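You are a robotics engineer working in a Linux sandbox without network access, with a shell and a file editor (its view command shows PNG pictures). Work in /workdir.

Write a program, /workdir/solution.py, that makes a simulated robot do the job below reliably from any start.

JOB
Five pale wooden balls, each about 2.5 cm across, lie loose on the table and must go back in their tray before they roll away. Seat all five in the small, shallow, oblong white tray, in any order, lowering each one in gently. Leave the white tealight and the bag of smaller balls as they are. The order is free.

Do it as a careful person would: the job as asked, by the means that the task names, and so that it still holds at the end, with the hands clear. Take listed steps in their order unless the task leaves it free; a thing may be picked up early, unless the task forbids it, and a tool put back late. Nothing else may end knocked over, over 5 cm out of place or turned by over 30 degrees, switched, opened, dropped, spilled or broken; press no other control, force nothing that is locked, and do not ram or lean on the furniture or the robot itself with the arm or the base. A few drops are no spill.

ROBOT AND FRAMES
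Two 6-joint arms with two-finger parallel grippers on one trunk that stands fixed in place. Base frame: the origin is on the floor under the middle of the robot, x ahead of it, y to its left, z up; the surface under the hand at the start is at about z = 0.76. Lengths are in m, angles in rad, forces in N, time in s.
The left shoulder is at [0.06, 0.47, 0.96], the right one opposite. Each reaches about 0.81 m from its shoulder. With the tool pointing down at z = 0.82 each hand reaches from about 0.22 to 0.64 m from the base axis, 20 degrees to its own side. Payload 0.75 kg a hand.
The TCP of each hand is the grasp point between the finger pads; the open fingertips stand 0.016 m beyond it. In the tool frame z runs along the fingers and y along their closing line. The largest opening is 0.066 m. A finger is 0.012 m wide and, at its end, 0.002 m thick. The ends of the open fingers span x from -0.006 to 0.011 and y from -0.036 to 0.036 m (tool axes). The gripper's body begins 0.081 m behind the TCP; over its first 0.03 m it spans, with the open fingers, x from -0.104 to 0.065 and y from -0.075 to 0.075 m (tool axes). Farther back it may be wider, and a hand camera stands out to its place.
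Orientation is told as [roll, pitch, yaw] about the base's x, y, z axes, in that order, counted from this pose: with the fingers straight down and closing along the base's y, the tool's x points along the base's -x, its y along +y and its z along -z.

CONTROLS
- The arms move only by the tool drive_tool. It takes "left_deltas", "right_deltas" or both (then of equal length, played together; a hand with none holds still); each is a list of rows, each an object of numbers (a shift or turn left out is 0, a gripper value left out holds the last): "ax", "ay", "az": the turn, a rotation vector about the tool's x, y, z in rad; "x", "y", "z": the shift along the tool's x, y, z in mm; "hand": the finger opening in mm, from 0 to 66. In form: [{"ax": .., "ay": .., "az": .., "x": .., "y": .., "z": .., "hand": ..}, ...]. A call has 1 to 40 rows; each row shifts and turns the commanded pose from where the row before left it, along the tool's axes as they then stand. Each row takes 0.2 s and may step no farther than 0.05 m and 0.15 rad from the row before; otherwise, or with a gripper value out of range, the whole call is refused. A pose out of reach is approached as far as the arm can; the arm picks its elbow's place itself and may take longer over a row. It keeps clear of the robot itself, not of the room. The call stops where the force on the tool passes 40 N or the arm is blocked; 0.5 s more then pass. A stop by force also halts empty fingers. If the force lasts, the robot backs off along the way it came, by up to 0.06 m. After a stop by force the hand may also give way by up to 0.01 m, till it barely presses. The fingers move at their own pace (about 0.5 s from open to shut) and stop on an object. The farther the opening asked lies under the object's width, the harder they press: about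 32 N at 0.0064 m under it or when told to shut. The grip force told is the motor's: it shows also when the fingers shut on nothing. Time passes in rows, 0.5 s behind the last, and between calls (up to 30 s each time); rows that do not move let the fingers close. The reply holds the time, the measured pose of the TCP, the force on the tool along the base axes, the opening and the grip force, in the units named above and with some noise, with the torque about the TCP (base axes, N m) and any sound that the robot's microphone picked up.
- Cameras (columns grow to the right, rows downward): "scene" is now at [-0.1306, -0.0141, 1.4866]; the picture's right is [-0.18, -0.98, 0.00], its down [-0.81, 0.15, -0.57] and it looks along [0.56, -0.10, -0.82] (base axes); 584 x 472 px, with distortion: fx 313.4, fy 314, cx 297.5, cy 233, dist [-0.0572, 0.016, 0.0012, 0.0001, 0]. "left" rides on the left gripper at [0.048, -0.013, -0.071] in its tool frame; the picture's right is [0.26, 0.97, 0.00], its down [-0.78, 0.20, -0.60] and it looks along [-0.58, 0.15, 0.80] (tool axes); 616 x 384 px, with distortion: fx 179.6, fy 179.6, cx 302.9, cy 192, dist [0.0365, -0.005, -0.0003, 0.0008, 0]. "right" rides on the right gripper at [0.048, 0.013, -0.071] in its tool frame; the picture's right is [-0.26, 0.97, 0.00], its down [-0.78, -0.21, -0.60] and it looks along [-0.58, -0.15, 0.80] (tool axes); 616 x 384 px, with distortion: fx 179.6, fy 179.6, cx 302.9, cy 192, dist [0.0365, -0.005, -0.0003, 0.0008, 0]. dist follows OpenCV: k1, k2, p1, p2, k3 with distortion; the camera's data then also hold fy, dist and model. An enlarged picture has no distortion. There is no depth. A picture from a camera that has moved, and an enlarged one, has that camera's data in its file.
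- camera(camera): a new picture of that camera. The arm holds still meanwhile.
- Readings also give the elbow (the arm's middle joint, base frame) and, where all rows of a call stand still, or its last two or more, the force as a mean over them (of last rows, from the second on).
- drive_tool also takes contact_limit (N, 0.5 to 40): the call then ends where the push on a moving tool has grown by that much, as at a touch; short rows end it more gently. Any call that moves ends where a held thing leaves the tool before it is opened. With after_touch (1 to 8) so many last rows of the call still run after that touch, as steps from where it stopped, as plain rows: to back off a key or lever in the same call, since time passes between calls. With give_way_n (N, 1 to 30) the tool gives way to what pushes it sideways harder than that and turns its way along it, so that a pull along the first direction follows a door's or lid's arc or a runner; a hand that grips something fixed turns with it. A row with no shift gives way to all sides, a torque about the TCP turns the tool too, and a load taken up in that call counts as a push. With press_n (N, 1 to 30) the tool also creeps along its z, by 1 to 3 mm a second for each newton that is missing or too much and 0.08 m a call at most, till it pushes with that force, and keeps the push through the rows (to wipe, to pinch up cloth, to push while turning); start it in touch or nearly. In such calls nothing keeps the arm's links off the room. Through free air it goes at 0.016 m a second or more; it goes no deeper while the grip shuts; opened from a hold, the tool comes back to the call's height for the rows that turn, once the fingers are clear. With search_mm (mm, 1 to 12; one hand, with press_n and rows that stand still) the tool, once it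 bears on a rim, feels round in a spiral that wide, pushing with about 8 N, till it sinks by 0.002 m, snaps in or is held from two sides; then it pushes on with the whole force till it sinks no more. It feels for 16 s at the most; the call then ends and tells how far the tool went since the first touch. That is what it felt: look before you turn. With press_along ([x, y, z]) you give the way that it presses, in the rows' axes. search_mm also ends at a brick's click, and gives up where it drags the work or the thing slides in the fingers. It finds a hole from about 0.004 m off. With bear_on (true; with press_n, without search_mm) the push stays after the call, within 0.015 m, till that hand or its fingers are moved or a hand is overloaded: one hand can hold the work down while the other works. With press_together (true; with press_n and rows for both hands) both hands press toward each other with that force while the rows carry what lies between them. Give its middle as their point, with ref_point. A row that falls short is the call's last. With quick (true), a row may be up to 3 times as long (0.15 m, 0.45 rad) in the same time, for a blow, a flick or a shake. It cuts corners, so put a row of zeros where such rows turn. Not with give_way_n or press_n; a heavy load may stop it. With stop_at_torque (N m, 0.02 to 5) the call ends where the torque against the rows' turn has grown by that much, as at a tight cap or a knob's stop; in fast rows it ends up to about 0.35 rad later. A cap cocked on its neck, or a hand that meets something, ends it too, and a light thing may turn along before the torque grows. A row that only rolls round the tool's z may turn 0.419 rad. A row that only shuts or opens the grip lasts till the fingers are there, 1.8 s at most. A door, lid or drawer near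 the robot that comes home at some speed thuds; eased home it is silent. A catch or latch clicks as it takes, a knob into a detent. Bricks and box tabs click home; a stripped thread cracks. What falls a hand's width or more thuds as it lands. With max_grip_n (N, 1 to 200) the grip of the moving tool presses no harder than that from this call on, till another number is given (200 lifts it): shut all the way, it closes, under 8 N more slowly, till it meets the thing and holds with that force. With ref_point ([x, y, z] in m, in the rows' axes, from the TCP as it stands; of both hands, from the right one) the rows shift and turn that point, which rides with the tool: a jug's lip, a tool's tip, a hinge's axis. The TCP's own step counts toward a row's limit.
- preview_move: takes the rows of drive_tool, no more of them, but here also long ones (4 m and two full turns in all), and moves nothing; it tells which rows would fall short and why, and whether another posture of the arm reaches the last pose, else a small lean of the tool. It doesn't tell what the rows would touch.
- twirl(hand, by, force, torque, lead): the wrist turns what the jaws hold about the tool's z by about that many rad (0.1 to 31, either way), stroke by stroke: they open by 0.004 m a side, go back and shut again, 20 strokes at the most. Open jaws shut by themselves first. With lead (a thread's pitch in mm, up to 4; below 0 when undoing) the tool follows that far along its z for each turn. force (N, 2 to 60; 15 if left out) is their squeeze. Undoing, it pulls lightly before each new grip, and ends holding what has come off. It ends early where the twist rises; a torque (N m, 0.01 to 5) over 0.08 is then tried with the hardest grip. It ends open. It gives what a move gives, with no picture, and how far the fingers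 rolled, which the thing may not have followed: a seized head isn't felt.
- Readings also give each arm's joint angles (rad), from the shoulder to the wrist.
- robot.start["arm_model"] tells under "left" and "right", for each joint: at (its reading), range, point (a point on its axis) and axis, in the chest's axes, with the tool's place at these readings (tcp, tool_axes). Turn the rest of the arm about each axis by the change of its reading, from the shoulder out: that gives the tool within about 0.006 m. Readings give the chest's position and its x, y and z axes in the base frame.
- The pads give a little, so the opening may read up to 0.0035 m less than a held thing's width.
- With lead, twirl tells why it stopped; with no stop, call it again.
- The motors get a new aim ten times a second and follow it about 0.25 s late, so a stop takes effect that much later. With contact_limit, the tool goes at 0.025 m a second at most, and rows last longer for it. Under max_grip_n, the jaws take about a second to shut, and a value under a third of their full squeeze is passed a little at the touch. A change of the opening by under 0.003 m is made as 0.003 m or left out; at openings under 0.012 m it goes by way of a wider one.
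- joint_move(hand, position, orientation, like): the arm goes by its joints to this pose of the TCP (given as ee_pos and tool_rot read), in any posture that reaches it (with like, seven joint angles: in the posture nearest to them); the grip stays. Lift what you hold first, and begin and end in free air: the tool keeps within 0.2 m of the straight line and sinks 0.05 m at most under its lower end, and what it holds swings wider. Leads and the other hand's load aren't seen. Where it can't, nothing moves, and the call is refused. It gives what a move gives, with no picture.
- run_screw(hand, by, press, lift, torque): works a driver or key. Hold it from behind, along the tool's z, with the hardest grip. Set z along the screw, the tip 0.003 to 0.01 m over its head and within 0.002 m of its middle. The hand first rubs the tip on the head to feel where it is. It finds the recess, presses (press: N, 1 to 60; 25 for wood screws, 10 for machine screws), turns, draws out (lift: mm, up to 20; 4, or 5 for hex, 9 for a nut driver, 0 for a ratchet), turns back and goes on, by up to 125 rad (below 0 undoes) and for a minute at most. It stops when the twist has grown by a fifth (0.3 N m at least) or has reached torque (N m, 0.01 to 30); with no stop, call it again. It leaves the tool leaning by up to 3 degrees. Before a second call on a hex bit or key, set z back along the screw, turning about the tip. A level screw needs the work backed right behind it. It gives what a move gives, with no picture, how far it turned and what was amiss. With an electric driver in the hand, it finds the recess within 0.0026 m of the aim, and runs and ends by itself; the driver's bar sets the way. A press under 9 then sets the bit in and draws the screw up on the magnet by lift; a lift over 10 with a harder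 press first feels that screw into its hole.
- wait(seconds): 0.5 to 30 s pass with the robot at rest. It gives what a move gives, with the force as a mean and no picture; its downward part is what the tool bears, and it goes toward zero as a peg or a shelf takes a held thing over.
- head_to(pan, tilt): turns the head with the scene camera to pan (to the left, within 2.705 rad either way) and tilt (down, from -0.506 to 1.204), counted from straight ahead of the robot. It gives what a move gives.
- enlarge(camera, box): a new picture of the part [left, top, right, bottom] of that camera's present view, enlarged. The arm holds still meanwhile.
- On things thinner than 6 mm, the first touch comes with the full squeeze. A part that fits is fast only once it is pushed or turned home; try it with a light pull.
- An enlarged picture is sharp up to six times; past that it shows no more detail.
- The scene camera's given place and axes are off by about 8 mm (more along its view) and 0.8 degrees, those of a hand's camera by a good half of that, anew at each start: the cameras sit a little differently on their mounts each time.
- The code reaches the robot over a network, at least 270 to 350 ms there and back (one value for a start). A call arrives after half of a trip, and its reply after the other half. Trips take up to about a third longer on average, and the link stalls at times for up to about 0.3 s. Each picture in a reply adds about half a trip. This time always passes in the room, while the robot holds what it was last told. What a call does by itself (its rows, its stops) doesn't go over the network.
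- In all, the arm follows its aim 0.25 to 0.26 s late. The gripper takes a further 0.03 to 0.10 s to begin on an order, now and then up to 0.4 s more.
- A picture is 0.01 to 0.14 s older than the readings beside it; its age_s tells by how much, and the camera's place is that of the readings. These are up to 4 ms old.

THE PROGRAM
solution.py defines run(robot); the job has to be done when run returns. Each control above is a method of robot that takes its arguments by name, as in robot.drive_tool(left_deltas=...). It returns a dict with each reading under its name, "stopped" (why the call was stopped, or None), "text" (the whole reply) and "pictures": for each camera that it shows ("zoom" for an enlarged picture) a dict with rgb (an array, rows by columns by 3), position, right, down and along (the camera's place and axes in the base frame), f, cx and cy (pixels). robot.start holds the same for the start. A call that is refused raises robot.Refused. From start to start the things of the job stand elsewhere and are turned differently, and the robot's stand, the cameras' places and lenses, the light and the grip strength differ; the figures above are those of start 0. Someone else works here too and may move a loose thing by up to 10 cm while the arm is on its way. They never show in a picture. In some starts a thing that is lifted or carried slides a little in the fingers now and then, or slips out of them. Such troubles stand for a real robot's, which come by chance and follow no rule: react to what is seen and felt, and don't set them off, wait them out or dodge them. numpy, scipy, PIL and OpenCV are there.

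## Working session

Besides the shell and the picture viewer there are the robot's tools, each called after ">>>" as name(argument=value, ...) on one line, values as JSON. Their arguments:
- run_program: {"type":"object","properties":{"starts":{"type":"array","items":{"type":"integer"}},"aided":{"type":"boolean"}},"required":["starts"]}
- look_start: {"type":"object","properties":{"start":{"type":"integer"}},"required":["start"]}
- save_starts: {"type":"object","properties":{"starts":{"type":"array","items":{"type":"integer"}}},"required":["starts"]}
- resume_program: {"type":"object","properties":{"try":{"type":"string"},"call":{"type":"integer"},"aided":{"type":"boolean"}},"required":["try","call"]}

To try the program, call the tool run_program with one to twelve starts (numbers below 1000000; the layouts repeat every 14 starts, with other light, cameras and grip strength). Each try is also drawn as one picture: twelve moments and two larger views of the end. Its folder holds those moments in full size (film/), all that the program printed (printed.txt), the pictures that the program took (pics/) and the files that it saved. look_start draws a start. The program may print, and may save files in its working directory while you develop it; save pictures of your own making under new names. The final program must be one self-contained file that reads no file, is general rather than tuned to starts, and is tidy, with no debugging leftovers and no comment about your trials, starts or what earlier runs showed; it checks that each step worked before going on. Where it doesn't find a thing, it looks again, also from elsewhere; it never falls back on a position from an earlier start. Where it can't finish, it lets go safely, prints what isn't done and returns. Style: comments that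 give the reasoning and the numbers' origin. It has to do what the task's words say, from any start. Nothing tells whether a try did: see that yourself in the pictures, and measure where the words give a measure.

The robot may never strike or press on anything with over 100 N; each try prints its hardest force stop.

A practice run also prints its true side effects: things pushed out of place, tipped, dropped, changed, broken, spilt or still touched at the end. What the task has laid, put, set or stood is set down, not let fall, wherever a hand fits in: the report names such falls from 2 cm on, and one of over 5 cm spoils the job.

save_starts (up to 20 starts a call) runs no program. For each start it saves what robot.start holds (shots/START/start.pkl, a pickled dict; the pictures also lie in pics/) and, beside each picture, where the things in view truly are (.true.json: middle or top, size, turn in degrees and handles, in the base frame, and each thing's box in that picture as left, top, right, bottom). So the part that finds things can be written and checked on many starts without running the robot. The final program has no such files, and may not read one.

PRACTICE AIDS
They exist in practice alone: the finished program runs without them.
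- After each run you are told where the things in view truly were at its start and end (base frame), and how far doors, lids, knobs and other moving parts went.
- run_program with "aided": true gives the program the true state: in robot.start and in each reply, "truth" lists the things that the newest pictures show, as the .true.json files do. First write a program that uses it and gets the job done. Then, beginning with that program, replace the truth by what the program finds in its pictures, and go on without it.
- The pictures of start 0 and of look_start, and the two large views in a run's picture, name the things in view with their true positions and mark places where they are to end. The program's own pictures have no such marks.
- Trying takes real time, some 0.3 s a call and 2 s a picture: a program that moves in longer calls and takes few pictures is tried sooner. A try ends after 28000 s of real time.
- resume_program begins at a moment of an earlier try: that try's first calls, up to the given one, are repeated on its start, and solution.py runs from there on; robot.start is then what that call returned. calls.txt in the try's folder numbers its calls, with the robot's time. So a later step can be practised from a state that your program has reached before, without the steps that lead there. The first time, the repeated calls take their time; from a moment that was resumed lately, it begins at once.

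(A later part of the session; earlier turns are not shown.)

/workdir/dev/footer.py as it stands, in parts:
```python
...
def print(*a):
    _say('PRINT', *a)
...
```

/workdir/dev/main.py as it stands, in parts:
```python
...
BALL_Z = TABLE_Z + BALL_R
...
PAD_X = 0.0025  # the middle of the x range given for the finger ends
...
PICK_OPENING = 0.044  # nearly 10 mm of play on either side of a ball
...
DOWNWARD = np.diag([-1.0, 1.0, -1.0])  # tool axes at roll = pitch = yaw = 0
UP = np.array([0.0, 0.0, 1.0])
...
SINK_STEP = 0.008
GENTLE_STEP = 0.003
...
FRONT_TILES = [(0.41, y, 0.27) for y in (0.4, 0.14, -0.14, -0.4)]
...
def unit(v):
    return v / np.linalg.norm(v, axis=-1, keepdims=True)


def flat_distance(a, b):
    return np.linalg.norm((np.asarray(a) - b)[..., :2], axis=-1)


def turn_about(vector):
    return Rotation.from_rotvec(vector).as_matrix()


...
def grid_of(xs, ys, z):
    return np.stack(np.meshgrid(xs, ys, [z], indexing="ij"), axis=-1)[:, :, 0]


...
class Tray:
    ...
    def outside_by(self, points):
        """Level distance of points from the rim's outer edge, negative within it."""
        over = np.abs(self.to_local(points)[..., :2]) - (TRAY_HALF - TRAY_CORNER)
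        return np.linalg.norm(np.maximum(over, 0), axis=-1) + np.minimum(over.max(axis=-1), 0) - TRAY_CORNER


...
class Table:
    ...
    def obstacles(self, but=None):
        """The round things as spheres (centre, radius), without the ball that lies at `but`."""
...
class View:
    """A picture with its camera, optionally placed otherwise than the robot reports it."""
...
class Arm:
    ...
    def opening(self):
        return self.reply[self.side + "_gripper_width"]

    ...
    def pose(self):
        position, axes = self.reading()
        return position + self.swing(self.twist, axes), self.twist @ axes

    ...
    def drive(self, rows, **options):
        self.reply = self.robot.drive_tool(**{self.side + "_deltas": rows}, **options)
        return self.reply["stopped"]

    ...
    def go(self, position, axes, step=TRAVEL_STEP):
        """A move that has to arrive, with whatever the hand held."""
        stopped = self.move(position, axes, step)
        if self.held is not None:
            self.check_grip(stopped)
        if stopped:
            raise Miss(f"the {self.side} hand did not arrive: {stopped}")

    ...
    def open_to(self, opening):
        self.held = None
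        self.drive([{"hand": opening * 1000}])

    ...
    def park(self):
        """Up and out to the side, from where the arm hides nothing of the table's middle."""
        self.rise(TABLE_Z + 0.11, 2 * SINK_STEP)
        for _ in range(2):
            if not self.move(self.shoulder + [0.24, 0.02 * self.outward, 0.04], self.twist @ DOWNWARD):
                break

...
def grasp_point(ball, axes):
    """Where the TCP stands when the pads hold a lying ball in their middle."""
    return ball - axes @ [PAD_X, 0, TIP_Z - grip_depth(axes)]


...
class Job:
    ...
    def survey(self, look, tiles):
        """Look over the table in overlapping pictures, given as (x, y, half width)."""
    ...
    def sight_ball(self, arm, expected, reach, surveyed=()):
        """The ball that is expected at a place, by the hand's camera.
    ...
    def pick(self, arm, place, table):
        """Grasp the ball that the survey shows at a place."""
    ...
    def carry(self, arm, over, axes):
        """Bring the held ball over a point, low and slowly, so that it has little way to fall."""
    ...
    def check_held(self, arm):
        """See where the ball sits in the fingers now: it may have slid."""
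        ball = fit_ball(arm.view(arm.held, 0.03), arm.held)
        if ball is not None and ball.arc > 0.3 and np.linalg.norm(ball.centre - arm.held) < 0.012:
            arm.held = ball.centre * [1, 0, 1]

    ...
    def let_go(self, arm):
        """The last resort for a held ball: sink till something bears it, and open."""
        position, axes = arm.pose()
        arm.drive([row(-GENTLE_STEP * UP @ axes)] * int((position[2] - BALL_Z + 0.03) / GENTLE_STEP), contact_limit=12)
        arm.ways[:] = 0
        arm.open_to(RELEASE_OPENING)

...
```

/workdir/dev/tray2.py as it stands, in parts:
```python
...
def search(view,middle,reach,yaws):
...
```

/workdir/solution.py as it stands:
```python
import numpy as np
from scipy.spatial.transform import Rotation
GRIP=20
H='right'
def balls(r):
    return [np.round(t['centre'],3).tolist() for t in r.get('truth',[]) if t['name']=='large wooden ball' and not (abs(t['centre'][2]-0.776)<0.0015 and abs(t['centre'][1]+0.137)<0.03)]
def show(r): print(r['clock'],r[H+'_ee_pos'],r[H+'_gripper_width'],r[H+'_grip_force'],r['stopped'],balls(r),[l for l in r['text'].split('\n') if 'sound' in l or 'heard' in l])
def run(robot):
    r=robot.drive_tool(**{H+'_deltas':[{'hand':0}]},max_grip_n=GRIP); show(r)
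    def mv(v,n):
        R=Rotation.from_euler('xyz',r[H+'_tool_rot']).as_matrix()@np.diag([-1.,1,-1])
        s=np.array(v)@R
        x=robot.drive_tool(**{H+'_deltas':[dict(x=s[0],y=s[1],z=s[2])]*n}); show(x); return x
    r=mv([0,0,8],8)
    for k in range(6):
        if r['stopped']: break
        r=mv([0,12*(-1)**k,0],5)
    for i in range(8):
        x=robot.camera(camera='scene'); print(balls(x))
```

>>> resume_program(try="017_start8001", call=242, aided=true)

```text
start 8001: the program ran to its end; ended at 413 s after 16 calls; force stops 0; side effects: foot ball is still touched; picture: runs/020_start8001/film.png
truly, at the start (base frame, m): large wooden ball middle [0.471, -0.053, 0.772], turned 105.0 degrees; ball tray middle [0.409, -0.139, 0.772], turned 14.0 degrees; large wooden ball middle [0.452, 0.164, 0.772], turned -38.0 degrees; large wooden ball middle [0.492, -0.307, 0.772], turned 54.0 degrees; large wooden ball middle [0.352, -0.405, 0.772], turned -42.0 degrees; large wooden ball middle [0.327, 0.037, 0.772], turned 47.0 degrees; tealight middle [0.349, -0.24, 0.768], turned -90.0 degrees; ribbed bowl middle [0.638, 0.102, 0.804], turned -90.0 degrees; black can trigger middle [0.721, 0.013, 0.96], turned to -0.0 degrees (shut 0.0, open 17.0); bag of wooden balls middle [0.646, 0.122, 0.776], its own corners [[0.58, 0.08, 0.774], [0.643, 0.045, 0.77], [0.707, 0.153, 0.802], [0.643, 0.189, 0.805]], 86% lying open; turntable plate middle [0.628, -0.442, 0.782], turned to 0.0 degrees (shut 0.0, open 360.0); flared bowl middle [0.64, -0.11, 0.807], turned -90.0 degrees; black spray paint can middle [0.726, -0.018, 0.874], turned -81.0 degrees
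truly, at the end (base frame, m): large wooden ball middle [0.442, -0.137, 0.776], turned 115.0 degrees; ball tray middle [0.413, -0.137, 0.772], turned 15.0 degrees; large wooden ball middle [0.375, -0.003, 0.816], turned -61.0 degrees; large wooden ball middle [0.362, -0.151, 0.776], turned 61.0 degrees; large wooden ball middle [0.39, -0.146, 0.776], turned -11.0 degrees; large wooden ball middle [0.464, -0.123, 0.776], turned 14.0 degrees; tealight middle [0.349, -0.24, 0.768], turned -90.0 degrees; ribbed bowl middle [0.638, 0.102, 0.804], turned -90.0 degrees; flared bowl middle [0.64, -0.11, 0.807], turned -90.0 degrees; bag of wooden balls middle [0.646, 0.122, 0.776], its own corners [[0.58, 0.08, 0.774], [0.643, 0.045, 0.77], [0.707, 0.153, 0.802], [0.643, 0.189, 0.805]], 86% lying open; black spray paint can middle [0.726, -0.018, 0.874], turned -81.0 degrees
truly, parts that move: black can trigger turns from 0 (shut) to 17 (open) degrees: -0 at the start, -0 to -0 on the way, -0 at the end; turntable plate turns from 0 (shut) to 360 (open) degrees: 0 at the start, 0 to 0 on the way, 0 at the end
395.1 [0.38, 0.0008, 0.7771] 0.0234 19.0 None [[0.379, 0.0, 0.772]] []
397.5 [0.3746, -0.0066, 0.8099] 0.0233 17.7 None [[0.374, -0.009, 0.805]] []
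399.5 [0.3801, 0.0575, 0.8382] 0.0233 18.6 None [[0.379, 0.056, 0.834]] []
401.4 [0.377, -0.0032, 0.8169] 0.0233 18.4 None [[0.376, -0.005, 0.812]] []
403.2 [0.3805, 0.0572, 0.841] 0.0233 19.1 None [[0.38, 0.056, 0.836]] []
405.1 [0.3789, -0.0026, 0.8198] 0.0233 18.8 None [[0.378, -0.005, 0.815]] []
407.1 [0.381, 0.0608, 0.8422] 0.0233 18.3 None [[0.38, 0.059, 0.838]] []
408.9 [0.3755, 0.0006, 0.8199] 0.0233 18.3 None [[0.375, -0.001, 0.815]] []
[[0.375, -0.002, 0.815]]
[[0.375, -0.002, 0.815]]
[[0.375, -0.002, 0.815]]
[[0.375, -0.002, 0.815]]
[[0.375, -0.002, 0.815]]
[[0.375, -0.002, 0.815]]
[[0.375, -0.003, 0.816]]
[[0.375, -0.003, 0.816]]
```

```bash
cd /workdir; cat > dev/exp1.py <<'E'

# ---- experiment: many ordinary carries, to see how a slipped ball rolls at several grip forces
_last = {}
class _R:
    def __init__(s, r): s._r = r; s.start = r.start; s.Refused = r.Refused; s.n = 0
    def __getattr__(s, name):
        def f(**k):
            x = getattr(s._r, name)(**k); s.n += 1
            if x.get('truth'): _last['balls'] = np.array([t['centre'] for t in x['truth'] if t['name'] == 'large wooden ball'])
            if 'clock' in x: _last['clock'] = x['clock']
            return x
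        return f
def run(robot):
    global GRIP_N
    np.set_printoptions(precision=3, suppress=True, linewidth=200)
    robot = _R(robot); j = Job(robot)
    for a in j.arms: a.park()
    robot.head_to(pan=0.0, tilt=0.95); j.head = View(robot.camera(camera="scene")["pictures"]["scene"])
    cycle = 0; counts = {}
    while robot.n < 650:
        table = j.survey(j.look_by_head, FRONT_TILES)
        c = [(np.linalg.norm(b[:2] - [0.42, 0.3 * np.sign(b[1])]), i) for i, b in enumerate(table.loose)]
        if not c: break
        ball = table.loose[min(c)[1]]; arm = j.arms[0 if ball[1] > 0 else 1]
        try:
            j.pick(arm, ball, table)
            table.loose = [o for o in table.loose if o is not ball]
            home, axes = arm.pose(); home_ball = home + axes @ arm.held; held = arm.held
            for k in range(14):
                if robot.n > 650: break
                GRIP_N = (20, 5, 2.5)[cycle % 3]; cycle += 1; counts[GRIP_N] = counts.get(GRIP_N, 0) + 1
                arm.open_to(0.034)
                b = j.sight_ball(arm, home_ball, 0.012); p, ax = arm.pose(); held = (b - p) @ ax
                if abs(held[0] - PAD_X) > 0.004 or abs(held[2] - 0.007) > 0.0035:
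                    counts[GRIP_N] -= 1; cycle -= 1
                    arm.open_to(PICK_OPENING)
                    arm.go(grasp_point(b, axes) + 0.02 * UP, axes, SINK_STEP); arm.go(grasp_point(b, axes), axes, GENTLE_STEP)
                    home_ball = b; continue
                home_ball = b
                arm.drive([{"hand": 0}], max_grip_n=GRIP_N); arm.held = held * [1, 0, 1]
                w0 = arm.opening()
                j.carry(arm, home_ball + [0, -0.1 * arm.outward, 0], axes)
                j.carry(arm, home_ball, axes)
                before = arm.held.copy(); j.check_held(arm)
                print('c', GRIP_N, w0, arm.opening(), arm.reply[arm.side + '_grip_force'], ((arm.held - before) * 1000).round(1))
                arm.go(home_ball + 0.01 * UP - axes @ arm.held, axes, SINK_STEP)
                arm.go(home_ball - axes @ arm.held, axes, GENTLE_STEP)
            arm.open_to(PICK_OPENING)
        except Miss as m:
            p, ax = arm.pose()
            print('MISS', m, GRIP_N, _last['clock'], 'at', p, 'tool x', ax[:, 0], 'z', ax[:, 2])
            if 'slipped' in str(m):
                known = np.array(table.loose + [[9, 9, 9]])
                for i in range(6):
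                    B = _last['balls']; print('    ', [b for b in B if flat_distance(known, b).min() > 0.025]); robot.camera(camera='scene')
            if arm.held is not None: j.let_go(arm)
        arm.park()
    print(counts)
E
cat dev/main.py dev/exp1.py > solution.py
```

```text
(no output)
```

>>> run_program(starts=[8001], aided=true)

```text
start 8001: the program ran to its end; ended at 1115 s after 654 calls; force stops 0; side effects: none; picture: runs/021_start8001/film.png
truly, at the start (base frame, m): large wooden ball middle [0.471, -0.053, 0.772], turned 105.0 degrees; ball tray middle [0.409, -0.139, 0.772], turned 14.0 degrees; large wooden ball middle [0.452, 0.164, 0.772], turned -38.0 degrees; large wooden ball middle [0.492, -0.307, 0.772], turned 54.0 degrees; large wooden ball middle [0.352, -0.405, 0.772], turned -42.0 degrees; large wooden ball middle [0.327, 0.037, 0.772], turned 47.0 degrees; tealight middle [0.349, -0.24, 0.768], turned -90.0 degrees; ribbed bowl middle [0.638, 0.102, 0.804], turned -90.0 degrees; black can trigger middle [0.721, 0.013, 0.96], turned to -0.0 degrees (shut 0.0, open 17.0); bag of wooden balls middle [0.646, 0.122, 0.776], its own corners [[0.58, 0.08, 0.774], [0.643, 0.045, 0.77], [0.707, 0.153, 0.802], [0.643, 0.189, 0.805]], 86% lying open; turntable plate middle [0.628, -0.442, 0.782], turned to 0.0 degrees (shut 0.0, open 360.0); flared bowl middle [0.64, -0.11, 0.807], turned -90.0 degrees; black spray paint can middle [0.726, -0.018, 0.874], turned -81.0 degrees
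truly, at the end (base frame, m): large wooden ball middle [0.471, -0.053, 0.772], turned 105.0 degrees; ball tray middle [0.409, -0.139, 0.772], turned 14.0 degrees; large wooden ball middle [0.452, 0.164, 0.772], turned -38.0 degrees; large wooden ball middle [0.369, -0.312, 0.772], turned 82.0 degrees; large wooden ball middle [0.352, -0.405, 0.772], turned -42.0 degrees; large wooden ball middle [0.327, 0.037, 0.772], turned 47.0 degrees; tealight middle [0.349, -0.24, 0.768], turned -90.0 degrees; round wooden plaque middle [0.55, -0.65, 0.766], turned -70.0 degrees; turntable plate middle [0.628, -0.442, 0.782], turned to 0.0 degrees (shut 0.0, open 360.0); sanding block middle [0.545, -0.785, 0.775], turned -15.0 degrees
truly, parts that move: black can trigger turns from 0 (shut) to 17 (open) degrees: -0 at the start, -0 to -0 on the way, -0 at the end; turntable plate turns from 0 (shut) to 360 (open) degrees: 0 at the start, 0 to 0 on the way, 0 at the end; wire stand turns from 0 (shut) to 60 (open) degrees: -0 at the start, -0 to -0 on the way, -0 at the end; glue gun trigger turns from 0 (shut) to 18 (open) degrees: -0 at the start, -0 to -0 on the way, -0 at the end; loaded glue stick slides from 0 (shut) to 100 (open) mm: 30 at the start, 30 to 30 on the way, 30 at the end
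.5 0.0245 0.0245 2.1 [0.5 0.  0.1]
c 20 0.0235 0.0235 17.6 [0.  0.  0.2]
c 5 0.0239 0.0239 7.1 [0.1 0.  0.3]
c 2.5 0.0245 0.0245 2.4 [0.1 0.  0.2]
MISS the ball slipped out of the fingers 20 164.9 at [ 0.486 -0.306  0.817] tool x [-0.921 -0.345 -0.183] z [ 0.17   0.068 -0.983]
     [array([ 0.38 , -0.311,  0.772])]
     [array([ 0.38 , -0.311,  0.772])]
     [array([ 0.38 , -0.311,  0.772])]
     [array([ 0.38 , -0.311,  0.772])]
     [array([ 0.38 , -0.311,  0.772])]
     [array([ 0.38 , -0.311,  0.772])]
c 5 0.0238 0.0238 6.5 [-0.1  0.   0.2]
c 2.5 0.0244 0.0244 1.9 [-0.1  0.   0.2]
c 20 0.0233 0.0233 17.7 [-0.   0.   0.1]
c 5 0.0239 0.0239 6.7 [-0.1  0.   0.2]
c 2.5 0.0245 0.0245 1.1 [0.3 0.  2.4]
c 20 0.0234 0.0234 19.6 [-0.   0.   0.1]
c 5 0.0239 0.0239 6.8 [-0.1  0.   0.2]
c 2.5 0.0245 0.0245 2.1 [-0.1  0.   0.1]
c 20 0.0234 0.0234 19.3 [0.5 0.  2.4]
c 5 0.0239 0.0239 7.6 [-0.3  0.   1.9]
c 2.5 0.0245 0.0245 2.5 [-0.   0.   0.1]
c 20 0.0234 0.0234 19.3 [-0.   0.   0.1]
c 5 0.0239 0.0239 7.3 [0.5 0.  2.9]
c 2.5 0.0245 0.0245 1.8 [-0.1  0.   0.2]
c 20 0.0235 0.0235 17.8 [-0.1  0.   0.1]
c 5 0.0239 0.0239 7.3 [-0.1  0.   0.3]
c 2.5 0.0245 0.0245 1.9 [-0.1  0.   0.2]
c 20 0.0234 0.0234 18.7 [-0.   0.   0.1]
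c 5 0.0239 0.0239 6.8 [-0.1  0.   0.2]
c 2.5 0.0241 0.0241 3.7 [-0.1  0.   0.2]
c 20 0.0234 0.0225 19.5 [-0.   0.  -2.9]
c 5 0.0237 0.0236 7.2 [0.2 0.  0.2]
c 2.5 0.0239 0.0239 4.0 [0.1 0.  0.2]
c 20 0.0234 0.0234 17.6 [-0.1  0.   0.3]
c 5 0.024 0.024 5.1 [-0.1  0.   0.2]
c 2.5 0.0245 0.0245 2.0 [0.5 0.  2.2]
c 20 0.0235 0.0235 18.2 [-0.   0.   0.1]
c 5 0.0239 0.0239 4.5 [0.  0.  0.2]
c 2.5 0.0244 0.0244 1.7 [-0.1  0.   0.2]
c 20 0.0233 0.0233 19.3 [-0.   0.   0.2]
c 5 0.0238 0.0238 7.1 [-0.1  0.   0.2]
c 2.5 0.0244 0.0238 3.2 [-0.  0. -1.]
c 20 0.0233 0.0233 17.3 [0.1 0.  0.2]
c 5 0.0239 0.0239 7.2 [-0.1  0.   0.2]
c 2.5 0.0244 0.0244 1.5 [-0.1  0.   0. ]
c 20 0.0233 0.0233 17.4 [-0.1  0.   0.3]
c 5 0.0238 0.023 4.3 [-0.1  0.  -2.5]
c 2.5 0.0239 0.0239 3.7 [0.  0.  0.3]
c 20 0.0234 0.0234 18.3 [-0.1  0.   0.2]
c 5 0.0239 0.0239 7.0 [-0.1  0.   0.2]
c 2.5 0.0245 0.0245 1.6 [0.4 0.  2.7]
c 20 0.0234 0.0234 17.9 [-0.   0.   0.1]
c 5 0.024 0.024 5.3 [-0.1  0.   0.2]
c 2.5 0.0243 0.0243 3.0 [-0.   0.   0.1]
c 20 0.0235 0.0235 18.0 [0.  0.  0.1]
c 5 0.0239 0.0239 6.9 [0.1 0.  0.1]
c 2.5 0.0245 0.0245 2.0 [0.  0.  0.1]
c 20 0.0234 0.0234 19.4 [0.  0.  0.1]
c 5 0.0239 0.0234 5.1 [ 0.3  0.  -2.5]
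c 2.5 0.0238 0.0238 4.7 [0.1 0.  0.1]
{20: 19, 5: 19, 2.5: 19}
```

```bash
cd /workdir; head -12 runs/021_start8001/printed.txt; cat > dev/t42.py <<'E'
import glob,re,numpy as np,ast
np.set_printoptions(precision=1,suppress=True,linewidth=200)
for f in sorted(glob.glob('runs/0*/log.txt')):
    L=open(f).read().split('\n'); out=[]; last=None
    for l in L:
        if l.startswith('sight_ball'):
            m=re.search(r'tool (\[.*?\])',l)
            if m: last=np.array(ast.literal_eval(m.group(1)))
        if l.startswith('check_held') and last is not None and '] [' in l:
            try: h=np.array(ast.literal_eval(l[l.index('] [')+2:]))
            except Exception: continue
            out.append(h[2]-last[2])
    if out: print(f[5:-8],np.array(out), '<<<' if max(out)>1.5 else '')
E
python3 dev/t42.py
```

```text
c 20 0.0234 0.0234 19.3 [0.  0.  0.2]
c 5 0.0239 0.0239 6.8 [1.5 0.  1.4]
c 2.5 0.0245 0.0245 2.1 [0.5 0.  0.1]
c 20 0.0235 0.0235 17.6 [0.  0.  0.2]
c 5 0.0239 0.0239 7.1 [0.1 0.  0.3]
c 2.5 0.0245 0.0245 2.4 [0.1 0.  0.2]
MISS the ball slipped out of the fingers 20 164.9 at [ 0.486 -0.306  0.817] tool x [-0.921 -0.345 -0.183] z [ 0.17   0.068 -0.983]
     [array([ 0.38 , -0.311,  0.772])]
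     [array([ 0.38 , -0.311,  0.772])]
     [array([ 0.38 , -0.311,  0.772])]
     [array([ 0.38 , -0.311,  0.772])]
     [array([ 0.38 , -0.311,  0.772])]
007_start5 [-4.  -5.4 -0.7 -6.3 -3.7 -4.6 -0.3 -3.7 -0.6 -6.5 -0.3 -4.2 -0.1 -4.3 -4.3 -0.3 -5.1] 
009_start5 [-0.3 -5.6 -3.  -0.8 -4.7 -8.5 -4.5 -0.6 -4.3 -0.8 -0.6 -4.  -4.7 -6.4 -5.6 -5.6 -0.8 -7.5 -4.8 -0.5 -4.6 -5.2 -5.5 -5.5 -5.8] 
010_start30 [ 0.   3.2 -0.1 -1.7 -0.4 -0.4] <<<
010_start31 [-0.2  5.1 -0.5 -0.4 -0.5] <<<
010_start42 [ 0.2 -1.8 -0.3 -0.2  0.1 -0.6] 
010_start52 [-0.6 -0.1  0.   0.  -0.1 -1.2  0.3 -8. ] 
010_start57 [-0.6 -0.7 -8.3 -0.4 -0.4] 
010_start7 [-1.6 -3.4  0.  -1.2 -0.6 -0.8] 
011_start11 [-0.2 -0.4 -0.5  0.  -2. ] 
011_start16 [-0.5  0.3 -1.5 -6.2 -1.2 -1.5] 
011_start19 [-0.1 -0.2 -0.3 -2.4 -0.4] 
011_start23 [ 0.4 -0.9 -0.7 -1.8 -1.1] 
011_start25 [-0.2 -0.5 -0.4  0.2 -1.4] 
011_start27 [ 0.1  0.1 -0.8 -0.1 -0.4  0. ] 
011_start38 [ 0.1  0.4  0.1  0.1  0.3  0.  -0.4] 
011_start40 [-1.   0.2 -0.7 -0.1 -0.5] 
011_start41 [-0.3 -0.8 -7.  -0.2 -0.2 -0.3] 
011_start50 [-0.1  0.2  0.1 -0.2  0.1 -0.4 -0.6  0.  -0.3 -0.7 -0.1 -1.   0.   0.   0.  -0.6] 
012_start20 [-0.3 -0.3 -0.2 -0.2 -3. ] 
012_start32 [-8.6 -9.9 -0.4 -0.1 -1. ] 
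012_start60 [ 0.  -0.8 -1.   0.  -0.8] 
012_start61 [-0.5 -0.7 -0.1 -0.9 -9.8] 
012_start62 [ 0.  -0.1 -9.4 -0.8  0.  -9.8] 
012_start63 [-1.1  0.   0.2 -0.1  0.1 -0.2] 
012_start64 [-0.3  0.1 -0.1 -0.1 -0.2 -0.7] 
012_start65 [ 0.5 -0.7 -1.2 -0.3 -0.1] 
013_start66 [-0.8  0.2 -1.3 -0.7  0.  -0.8 -0.9 -1.1 -1.3 -0.8] 
013_start67 [-1.3 -4.  -0.6 -0.3 -0.8 -0.8 -0.2 -0.1] 
013_start68 [-1.3 -0.3 -0.8  0.  -0.1 -0.2 -0.3 -1.7] 
013_start69 [-0.6 -0.1  0.  -0.3 -0.5 -0.6 -0.4 -2.2] 
014_start68 [-0.9 -1.1  0.5 -1.3 -0.2  0.2  0.1 -1.7] 
014_start70 [-1.1 -0.1  0.   0.4 -0.9  0.2 -0.3 -0.9] 
014_start71 [-0.1 -0.2 -0.2 -0.8 -0.1 -0.5 -0.4] 
014_start72 [-1.1  0.2 -0.8 -0.4 -0.1 -2.6 -0.3 -1.6] 
016_start1001 [ 0.1 -0.6  0.1 -3.1  0.  -0.6] 
016_start7010 [-0.2  0.1 -1.1 -0.9 -0.9 -0.1  0.2] 
```

```bash
cd /workdir; cat > dev/exp2.py <<'E'

# ---- experiment: many ordinary carries, to see how a slipped ball rolls
_last = {}
class _R:
    def __init__(s, r): s._r = r; s.start = r.start; s.Refused = r.Refused; s.n = 0
    def __getattr__(s, name):
        def f(**k):
            x = getattr(s._r, name)(**k); s.n += 1
            if x.get('truth'): _last['balls'] = np.array([t['centre'] for t in x['truth'] if t['name'] == 'large wooden ball'] + [[9, 9, 9]])
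            if 'clock' in x: _last['clock'] = x['clock']
            if x.get('stopped') and 'left the tool' in x['stopped']: _last['slip'] = (x['stopped'], _last['balls'], x['left_ee_pos'], x['right_ee_pos'], x['left_gripper_width'], x['right_gripper_width'])
            return x
        return f
GRIPS = (20, 4, 1.5)
BUDGET = 1500
def run(robot):
    global GRIP_N
    np.set_printoptions(precision=3, suppress=True, linewidth=200)
    robot = _R(robot); j = Job(robot); rng = np.random.default_rng(int(robot.start['left_ee_pos'][0] * 1e4))
    for a in j.arms: a.park()
    robot.head_to(pan=0.0, tilt=0.95); j.head = View(robot.camera(camera="scene")["pictures"]["scene"])
    cycle = int(rng.integers(3)); counts = {}; slides = 0; slips = 0
    def near(p):
        B = _last['balls']; return B[np.linalg.norm(B - p, axis=1).argmin()]
    while robot.n < BUDGET and (slides + slips or sum(counts.values()) < 24):
        table = j.survey(j.look_by_head, FRONT_TILES)
        c = [(np.linalg.norm(b[:2] - [0.42, 0.3 * np.sign(b[1])]), i) for i, b in enumerate(table.loose)]
        if not c: break
        ball = table.loose[min(c)[1]]; arm = j.arms[0 if ball[1] > 0 else 1]
        try:
            j.pick(arm, ball, table)
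            table.loose = [o for o in table.loose if o is not ball]
            spots = grid_of(np.arange(0.40, 0.45, 0.02), np.arange(0.2, 0.4, 0.02) * arm.outward, BALL_Z).reshape(-1, 3)
            room = np.min([flat_distance(spots, c_) - r_ for c_, r_ in table.obstacles()] + [table.tray.outside_by(spots)], axis=0)
            home = spots[room.argmax()] + arm.table_rise * UP
            lean, spin = rng.choice([0, 10, 10]), rng.choice([-45, 0, 45])
            if lean: spin = 0
            away = unit((home - arm.shoulder) * [1, 1, 0])
            axes = (turn_about(np.radians(lean) * np.cross(away, UP)) @ turn_about((np.arctan2(away[1], away[0]) + np.radians(spin)) * UP) @ DOWNWARD)
            j.carry(arm, home, axes)
            for k in range(12):
                if robot.n > BUDGET: break
                arm.go(home + 0.01 * UP - axes @ arm.held, axes, SINK_STEP)
                arm.go(home - axes @ arm.held, axes, GENTLE_STEP)
                arm.open_to(0.036)
                for _ in range(3):
                    b = j.sight_ball(arm, home, 0.012); p, ax = arm.pose(); held = (b - p) @ ax; home = b
                    if abs(held[0] - PAD_X) < 0.003 and abs(held[2] - 0.007) < 0.003: break
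                    arm.go(grasp_point(b, axes) + 0.012 * UP, axes, SINK_STEP); arm.go(grasp_point(b, axes), axes, GENTLE_STEP)
                GRIP_N = GRIPS[cycle % len(GRIPS)]; cycle += 1; counts[GRIP_N] = counts.get(GRIP_N, 0) + 1
                arm.drive([{"hand": 0}], max_grip_n=GRIP_N); arm.held = held * [1, 0, 1]
                p, ax = arm.pose(); z0 = near(home)[2] - p[2]
                j.carry(arm, home + [0, -0.05 * arm.outward, 0], axes)
                j.carry(arm, home, axes)
                p, ax = arm.pose(); slides += near(p)[2] - p[2] - z0 < -0.0019
            arm.go(home + 0.01 * UP - axes @ arm.held, axes, SINK_STEP)
            arm.go(home - axes @ arm.held, axes, GENTLE_STEP)
            arm.open_to(PICK_OPENING)
        except Miss as m:
            p, ax = arm.pose()
            print('MISS', m, 'grip', GRIP_N, 't', _last['clock'], 'lift', sum(counts.values()), arm.side, 'at', p, 'tool x', ax[:, 0], 'z', ax[:, 2])
            if 'slipped' in str(m):
                slips += 1
                known = np.array(table.loose + [[9, 9, 9]])
                new = lambda B: [b - p for b in B if flat_distance(known, b).min() > 0.025]
                s = _last.pop('slip', None)
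                if s: print('    ', s[0][:18], new(s[1]), s[4:])
                print('    ', new(_last['balls']), end=' ')
                for i in range(4): robot.camera(camera='scene')
                print(new(_last['balls']))
            if arm.held is not None: j.let_go(arm)
        arm.park()
    print(counts, 'slides', slides, 'slips', slips)
E
cat dev/main.py dev/exp2.py > solution.py
```

```text
(no output)
```

>>> run_program(starts=[8001,30,31], aided=true)

```text
start 8001: the program ran to its end; ended at 2556 s after 1509 calls; force stops 0; side effects: none; picture: runs/022_start8001/film.png
truly, at the start (base frame, m): large wooden ball middle [0.471, -0.053, 0.772], turned 105.0 degrees; ball tray middle [0.409, -0.139, 0.772], turned 14.0 degrees; large wooden ball middle [0.452, 0.164, 0.772], turned -38.0 degrees; large wooden ball middle [0.492, -0.307, 0.772], turned 54.0 degrees; large wooden ball middle [0.352, -0.405, 0.772], turned -42.0 degrees; large wooden ball middle [0.327, 0.037, 0.772], turned 47.0 degrees; tealight middle [0.349, -0.24, 0.768], turned -90.0 degrees; ribbed bowl middle [0.638, 0.102, 0.804], turned -90.0 degrees; black can trigger middle [0.721, 0.013, 0.96], turned to -0.0 degrees (shut 0.0, open 17.0); bag of wooden balls middle [0.646, 0.122, 0.776], its own corners [[0.58, 0.08, 0.774], [0.643, 0.045, 0.77], [0.707, 0.153, 0.802], [0.643, 0.189, 0.805]], 86% lying open; turntable plate middle [0.628, -0.442, 0.782], turned to 0.0 degrees (shut 0.0, open 360.0); flared bowl middle [0.64, -0.11, 0.807], turned -90.0 degrees; black spray paint can middle [0.726, -0.018, 0.874], turned -81.0 degrees
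truly, at the end (base frame, m): large wooden ball middle [0.471, -0.053, 0.772], turned 105.0 degrees; ball tray middle [0.409, -0.139, 0.772], turned 14.0 degrees; large wooden ball middle [0.452, 0.164, 0.772], turned -38.0 degrees; large wooden ball middle [0.436, -0.32, 0.772], turned -31.0 degrees; large wooden ball middle [0.352, -0.405, 0.772], turned -42.0 degrees; large wooden ball middle [0.327, 0.037, 0.772], turned 47.0 degrees; tealight middle [0.349, -0.24, 0.768], turned -90.0 degrees; round wooden plaque middle [0.55, -0.65, 0.766], turned -70.0 degrees; turntable plate middle [0.628, -0.442, 0.782], turned to 0.0 degrees (shut 0.0, open 360.0); sanding block middle [0.545, -0.785, 0.775], turned -15.0 degrees
truly, parts that move: black can trigger turns from 0 (shut) to 17 (open) degrees: -0 at the start, -0 to -0 on the way, -0 at the end; turntable plate turns from 0 (shut) to 360 (open) degrees: 0 at the start, 0 to 0 on the way, 0 at the end; wire stand turns from 0 (shut) to 60 (open) degrees: -0 at the start, -0 to -0 on the way, -0 at the end; glue gun trigger turns from 0 (shut) to 18 (open) degrees: -0 at the start, -0 to -0 on the way, -0 at the end; loaded glue stick slides from 0 (shut) to 100 (open) mm: 30 at the start, 30 to 30 on the way, 30 at the end; outlet switch turns from -14 (shut) to 14 (open) degrees: 14 at the start, 14 to 14 on the way, 14 at the end
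MISS the ball slipped out of the fingers grip 20 t 2241.4 lift 122 right at [ 0.44  -0.319  0.815] tool x [-0.914 -0.362 -0.182] z [ 0.168  0.068 -0.983]
     stopped in row 6 ( [array([-0.106, -0.039, -0.043])] (0.066, 0.0)
     [array([-0.113, -0.042, -0.043])] [array([-0.113, -0.042, -0.043])]
{1.5: 46, 20: 46, 4: 45} slides 7 slips 1

start 30: the program ran to its end; ended at 2545 s after 1512 calls; force stops 0; side effects: none; picture: runs/022_start30/film.png
truly, at the start (base frame, m): large wooden ball middle [0.471, 0.112, 0.772], turned 26.0 degrees; ball tray middle [0.421, -0.072, 0.772], turned 85.0 degrees; large wooden ball middle [0.257, 0.109, 0.772], turned 146.0 degrees; large wooden ball middle [0.471, -0.282, 0.772], turned -48.0 degrees; large wooden ball middle [0.372, -0.188, 0.772], turned 99.0 degrees; large wooden ball middle [0.302, -0.027, 0.772], turned 114.0 degrees; tealight middle [0.285, -0.165, 0.768], turned -90.0 degrees; ribbed bowl middle [0.638, 0.002, 0.804], turned -90.0 degrees; flared bowl middle [0.64, -0.21, 0.807], turned -90.0 degrees; bag of wooden balls middle [0.646, 0.022, 0.776], its own corners [[0.58, -0.02, 0.774], [0.643, -0.055, 0.77], [0.707, 0.053, 0.802], [0.643, 0.089, 0.805]], 86% lying open; black can trigger middle [0.721, -0.087, 0.96], turned to -0.0 degrees (shut 0.0, open 17.0)
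truly, at the end (base frame, m): large wooden ball middle [0.471, 0.112, 0.772], turned 26.0 degrees; ball tray middle [0.421, -0.072, 0.772], turned 85.0 degrees; large wooden ball middle [0.257, 0.109, 0.772], turned 146.0 degrees; large wooden ball middle [0.435, -0.386, 0.772], turned 61.0 degrees; large wooden ball middle [0.372, -0.188, 0.772], turned 99.0 degrees; large wooden ball middle [0.302, -0.027, 0.772], turned 114.0 degrees; turntable plate middle [0.628, -0.542, 0.782], turned to 0.0 degrees (shut 0.0, open 360.0); tealight middle [0.285, -0.165, 0.768], turned -90.0 degrees; round wooden plaque middle [0.55, -0.75, 0.766], turned -70.0 degrees
truly, parts that move: black can trigger turns from 0 (shut) to 17 (open) degrees: -0 at the start, -0 to -0 on the way, -0 at the end; turntable plate turns from 0 (shut) to 360 (open) degrees: 0 at the start, 0 to 0 on the way, 0 at the end; wire stand turns from 0 (shut) to 60 (open) degrees: -0 at the start, -0 to -0 on the way, -0 at the end; loaded glue stick slides from 0 (shut) to 100 (open) mm: 30 at the start, 30 to 30 on the way, 30 at the end
{20: 48, 4: 48, 1.5: 47} slides 5 slips 0

start 31: the program ran to its end; ended at 445 s after 262 calls; force stops 0; side effects: none; picture: runs/022_start31/film.png
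truly, at the start (base frame, m): large wooden ball middle [0.286, 0.111, 0.772], turned -106.0 degrees; ball tray middle [0.41, -0.044, 0.772], turned -110.0 degrees; large wooden ball middle [0.375, 0.251, 0.772], turned -173.0 degrees; large wooden ball middle [0.336, -0.314, 0.772], turned 91.0 degrees; large wooden ball middle [0.424, -0.363, 0.772], turned 0.0 degrees; large wooden ball middle [0.318, 0.157, 0.772], turned -50.0 degrees; tealight middle [0.285, -0.166, 0.768], turned -90.0 degrees; flared bowl middle [0.64, -0.21, 0.807], turned -90.0 degrees; black can trigger middle [0.721, -0.087, 0.96], turned to -0.0 degrees (shut 0.0, open 17.0); black spray paint can middle [0.726, -0.118, 0.874], turned -81.0 degrees; ribbed bowl middle [0.638, 0.002, 0.804], turned -90.0 degrees; bag of wooden balls middle [0.646, 0.022, 0.776], its own corners [[0.58, -0.02, 0.774], [0.643, -0.055, 0.77], [0.707, 0.053, 0.802], [0.643, 0.089, 0.805]], 86% lying open
truly, at the end (base frame, m): large wooden ball middle [0.286, 0.111, 0.772], turned -106.0 degrees; ball tray middle [0.41, -0.044, 0.772], turned -110.0 degrees; large wooden ball middle [0.441, 0.388, 0.772], turned -153.0 degrees; large wooden ball middle [0.336, -0.314, 0.772], turned 91.0 degrees; large wooden ball middle [0.437, -0.384, 0.772], turned -7.0 degrees; large wooden ball middle [0.318, 0.157, 0.772], turned -50.0 degrees; tealight middle [0.285, -0.166, 0.768], turned -90.0 degrees; turntable plate middle [0.628, -0.542, 0.782], turned to 0.0 degrees (shut 0.0, open 360.0); round wooden plaque middle [0.55, -0.75, 0.766], turned -70.0 degrees
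truly, parts that move: black can trigger turns from 0 (shut) to 17 (open) degrees: -0 at the start, -0 to -0 on the way, -0 at the end; turntable plate turns from 0 (shut) to 360 (open) degrees: 0 at the start, 0 to 0 on the way, 0 at the end; wire stand turns from 0 (shut) to 60 (open) degrees: -0 at the start, -0 to -0 on the way, -0 at the end; loaded glue stick slides from 0 (shut) to 100 (open) mm: 30 at the start, 30 to 30 on the way, 30 at the end
{4: 8, 1.5: 8, 20: 8} slides 0 slips 0
```

```bash
cd /workdir; rm -rf runs/02[0-2]_*/pics runs/01[89]_*/pics; python3 - <<'E'
s=open('dev/exp2.py').read()
s=s.replace("GRIPS = (20, 4, 1.5)","GRIPS = (4,)").replace("BUDGET = 1500","BUDGET = 2000")
s=s.replace("""                j.carry(arm, home + [0, -0.05 * arm.outward, 0], axes)
                j.carry(arm, home, axes)
""","""                j.carry(arm, home + [0, 0, 0], axes)
""")
s=s.replace("""                    b = j.sight_ball(arm, home, 0.012); p, ax""","""                    b = j.sight_ball(arm, home, 0.012) if k == 0 else near(home) + bias
                    if k == 0: bias = b - near(home)
                    p, ax""")
s=s.replace("for k in range(12)","for k in range(25)").replace("< 24)","< 45)")
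open('dev/exp3.py','w').write(s)
E
cat dev/main.py dev/exp3.py > solution.py; python3 -c "import solution"
```

```text
(no output)
```

>>> run_program(starts=[8001,30,31,8001], aided=true)

```text
start 8001: the program ran to its end; ended at 3529 s after 2008 calls; force stops 0; side effects: none; picture: runs/023_start8001/film.png
truly, at the start (base frame, m): large wooden ball middle [0.471, -0.053, 0.772], turned 105.0 degrees; ball tray middle [0.409, -0.139, 0.772], turned 14.0 degrees; large wooden ball middle [0.452, 0.164, 0.772], turned -38.0 degrees; large wooden ball middle [0.492, -0.307, 0.772], turned 54.0 degrees; large wooden ball middle [0.352, -0.405, 0.772], turned -42.0 degrees; large wooden ball middle [0.327, 0.037, 0.772], turned 47.0 degrees; tealight middle [0.349, -0.24, 0.768], turned -90.0 degrees; ribbed bowl middle [0.638, 0.102, 0.804], turned -90.0 degrees; black can trigger middle [0.721, 0.013, 0.96], turned to -0.0 degrees (shut 0.0, open 17.0); bag of wooden balls middle [0.646, 0.122, 0.776], its own corners [[0.58, 0.08, 0.774], [0.643, 0.045, 0.77], [0.707, 0.153, 0.802], [0.643, 0.189, 0.805]], 86% lying open; turntable plate middle [0.628, -0.442, 0.782], turned to 0.0 degrees (shut 0.0, open 360.0); flared bowl middle [0.64, -0.11, 0.807], turned -90.0 degrees; black spray paint can middle [0.726, -0.018, 0.874], turned -81.0 degrees
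truly, at the end (base frame, m): large wooden ball middle [0.471, -0.053, 0.772], turned 105.0 degrees; ball tray middle [0.409, -0.139, 0.772], turned 14.0 degrees; large wooden ball middle [0.452, 0.164, 0.772], turned -38.0 degrees; large wooden ball middle [0.431, -0.323, 0.772], turned 69.0 degrees; large wooden ball middle [0.352, -0.405, 0.772], turned -42.0 degrees; large wooden ball middle [0.327, 0.037, 0.772], turned 47.0 degrees; tealight middle [0.349, -0.24, 0.768], turned -90.0 degrees; round wooden plaque middle [0.55, -0.65, 0.766], turned -70.0 degrees; turntable plate middle [0.628, -0.442, 0.782], turned to 0.0 degrees (shut 0.0, open 360.0); sanding block middle [0.545, -0.785, 0.775], turned -15.0 degrees
truly, parts that move: black can trigger turns from 0 (shut) to 17 (open) degrees: -0 at the start, -0 to -0 on the way, -0 at the end; turntable plate turns from 0 (shut) to 360 (open) degrees: 0 at the start, 0 to 0 on the way, 0 at the end; wire stand turns from 0 (shut) to 60 (open) degrees: -0 at the start, -0 to -0 on the way, -0 at the end; glue gun trigger turns from 0 (shut) to 18 (open) degrees: -0 at the start, -0 to -0 on the way, -0 at the end; loaded glue stick slides from 0 (shut) to 100 (open) mm: 30 at the start, 30 to 30 on the way, 30 at the end; outlet switch turns from -14 (shut) to 14 (open) degrees: 14 at the start, 14 to 14 on the way, 14 at the end
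{4: 274} slides 4 slips 0

start 30: the program ran to its end; ended at 631 s after 368 calls; force stops 0; side effects: none; picture: runs/023_start30/film.png
truly, at the start (base frame, m): large wooden ball middle [0.471, 0.112, 0.772], turned 26.0 degrees; ball tray middle [0.421, -0.072, 0.772], turned 85.0 degrees; large wooden ball middle [0.257, 0.109, 0.772], turned 146.0 degrees; large wooden ball middle [0.471, -0.282, 0.772], turned -48.0 degrees; large wooden ball middle [0.372, -0.188, 0.772], turned 99.0 degrees; large wooden ball middle [0.302, -0.027, 0.772], turned 114.0 degrees; tealight middle [0.285, -0.165, 0.768], turned -90.0 degrees; ribbed bowl middle [0.638, 0.002, 0.804], turned -90.0 degrees; flared bowl middle [0.64, -0.21, 0.807], turned -90.0 degrees; bag of wooden balls middle [0.646, 0.022, 0.776], its own corners [[0.58, -0.02, 0.774], [0.643, -0.055, 0.77], [0.707, 0.053, 0.802], [0.643, 0.089, 0.805]], 86% lying open; black can trigger middle [0.721, -0.087, 0.96], turned to -0.0 degrees (shut 0.0, open 17.0)
truly, at the end (base frame, m): large wooden ball middle [0.471, 0.112, 0.772], turned 26.0 degrees; ball tray middle [0.421, -0.072, 0.772], turned 85.0 degrees; large wooden ball middle [0.257, 0.109, 0.772], turned 146.0 degrees; large wooden ball middle [0.423, -0.387, 0.772], turned -157.0 degrees; large wooden ball middle [0.372, -0.188, 0.772], turned 99.0 degrees; large wooden ball middle [0.302, -0.027, 0.772], turned 114.0 degrees; turntable plate middle [0.628, -0.542, 0.782], turned to 0.0 degrees (shut 0.0, open 360.0); tealight middle [0.285, -0.165, 0.768], turned -90.0 degrees; round wooden plaque middle [0.55, -0.75, 0.766], turned -70.0 degrees
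truly, parts that move: black can trigger turns from 0 (shut) to 17 (open) degrees: -0 at the start, -0 to -0 on the way, -0 at the end; turntable plate turns from 0 (shut) to 360 (open) degrees: 0 at the start, 0 to 0 on the way, 0 at the end; wire stand turns from 0 (shut) to 60 (open) degrees: -0 at the start, -0 to -0 on the way, -0 at the end; loaded glue stick slides from 0 (shut) to 100 (open) mm: 30 at the start, 30 to 30 on the way, 30 at the end
{4: 50} slides 0 slips 0

start 31: the program ran to its end; ended at 647 s after 379 calls; force stops 0; side effects: none; picture: runs/023_start31/film.png
truly, at the start (base frame, m): large wooden ball middle [0.286, 0.111, 0.772], turned -106.0 degrees; ball tray middle [0.41, -0.044, 0.772], turned -110.0 degrees; large wooden ball middle [0.375, 0.251, 0.772], turned -173.0 degrees; large wooden ball middle [0.336, -0.314, 0.772], turned 91.0 degrees; large wooden ball middle [0.424, -0.363, 0.772], turned 0.0 degrees; large wooden ball middle [0.318, 0.157, 0.772], turned -50.0 degrees; tealight middle [0.285, -0.166, 0.768], turned -90.0 degrees; flared bowl middle [0.64, -0.21, 0.807], turned -90.0 degrees; black can trigger middle [0.721, -0.087, 0.96], turned to -0.0 degrees (shut 0.0, open 17.0); black spray paint can middle [0.726, -0.118, 0.874], turned -81.0 degrees; ribbed bowl middle [0.638, 0.002, 0.804], turned -90.0 degrees; bag of wooden balls middle [0.646, 0.022, 0.776], its own corners [[0.58, -0.02, 0.774], [0.643, -0.055, 0.77], [0.707, 0.053, 0.802], [0.643, 0.089, 0.805]], 86% lying open
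truly, at the end (base frame, m): large wooden ball middle [0.286, 0.111, 0.772], turned -106.0 degrees; ball tray middle [0.41, -0.044, 0.772], turned -110.0 degrees; large wooden ball middle [0.445, 0.379, 0.772], turned 164.0 degrees; large wooden ball middle [0.336, -0.314, 0.772], turned 91.0 degrees; large wooden ball middle [0.434, -0.396, 0.772], turned 3.0 degrees; large wooden ball middle [0.318, 0.157, 0.772], turned -50.0 degrees; tealight middle [0.285, -0.166, 0.768], turned -90.0 degrees; turntable plate middle [0.628, -0.542, 0.782], turned to 0.0 degrees (shut 0.0, open 360.0); round wooden plaque middle [0.55, -0.75, 0.766], turned -70.0 degrees
truly, parts that move: black can trigger turns from 0 (shut) to 17 (open) degrees: -0 at the start, -0 to -0 on the way, -0 at the end; turntable plate turns from 0 (shut) to 360 (open) degrees: 0 at the start, 0 to 0 on the way, 0 at the end; wire stand turns from 0 (shut) to 60 (open) degrees: -0 at the start, -0 to -0 on the way, -0 at the end; loaded glue stick slides from 0 (shut) to 100 (open) mm: 30 at the start, 30 to 30 on the way, 30 at the end
{4: 50} slides 0 slips 0
```

```bash
cd /workdir; rm -rf runs/023_*/pics; python3 - <<'E'
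s=open('dev/exp3.py').read()
s=s.replace("""                j.carry(arm, home + [0, 0, 0], axes)
""","""                j.carry(arm, home + [0, -0.2 * arm.outward, 0], axes)
                j.carry(arm, home, axes)
""")
s=s.replace("lean, spin = rng.choice([0, 10, 10]), rng.choice([-45, 0, 45])","lean, spin = 10, 0").replace("< 45)","< 30)")
open('dev/exp4.py','w').write(s)
E
cat dev/main.py dev/exp4.py > solution.py; python3 -c "import solution"
```

```text
(no output)
```

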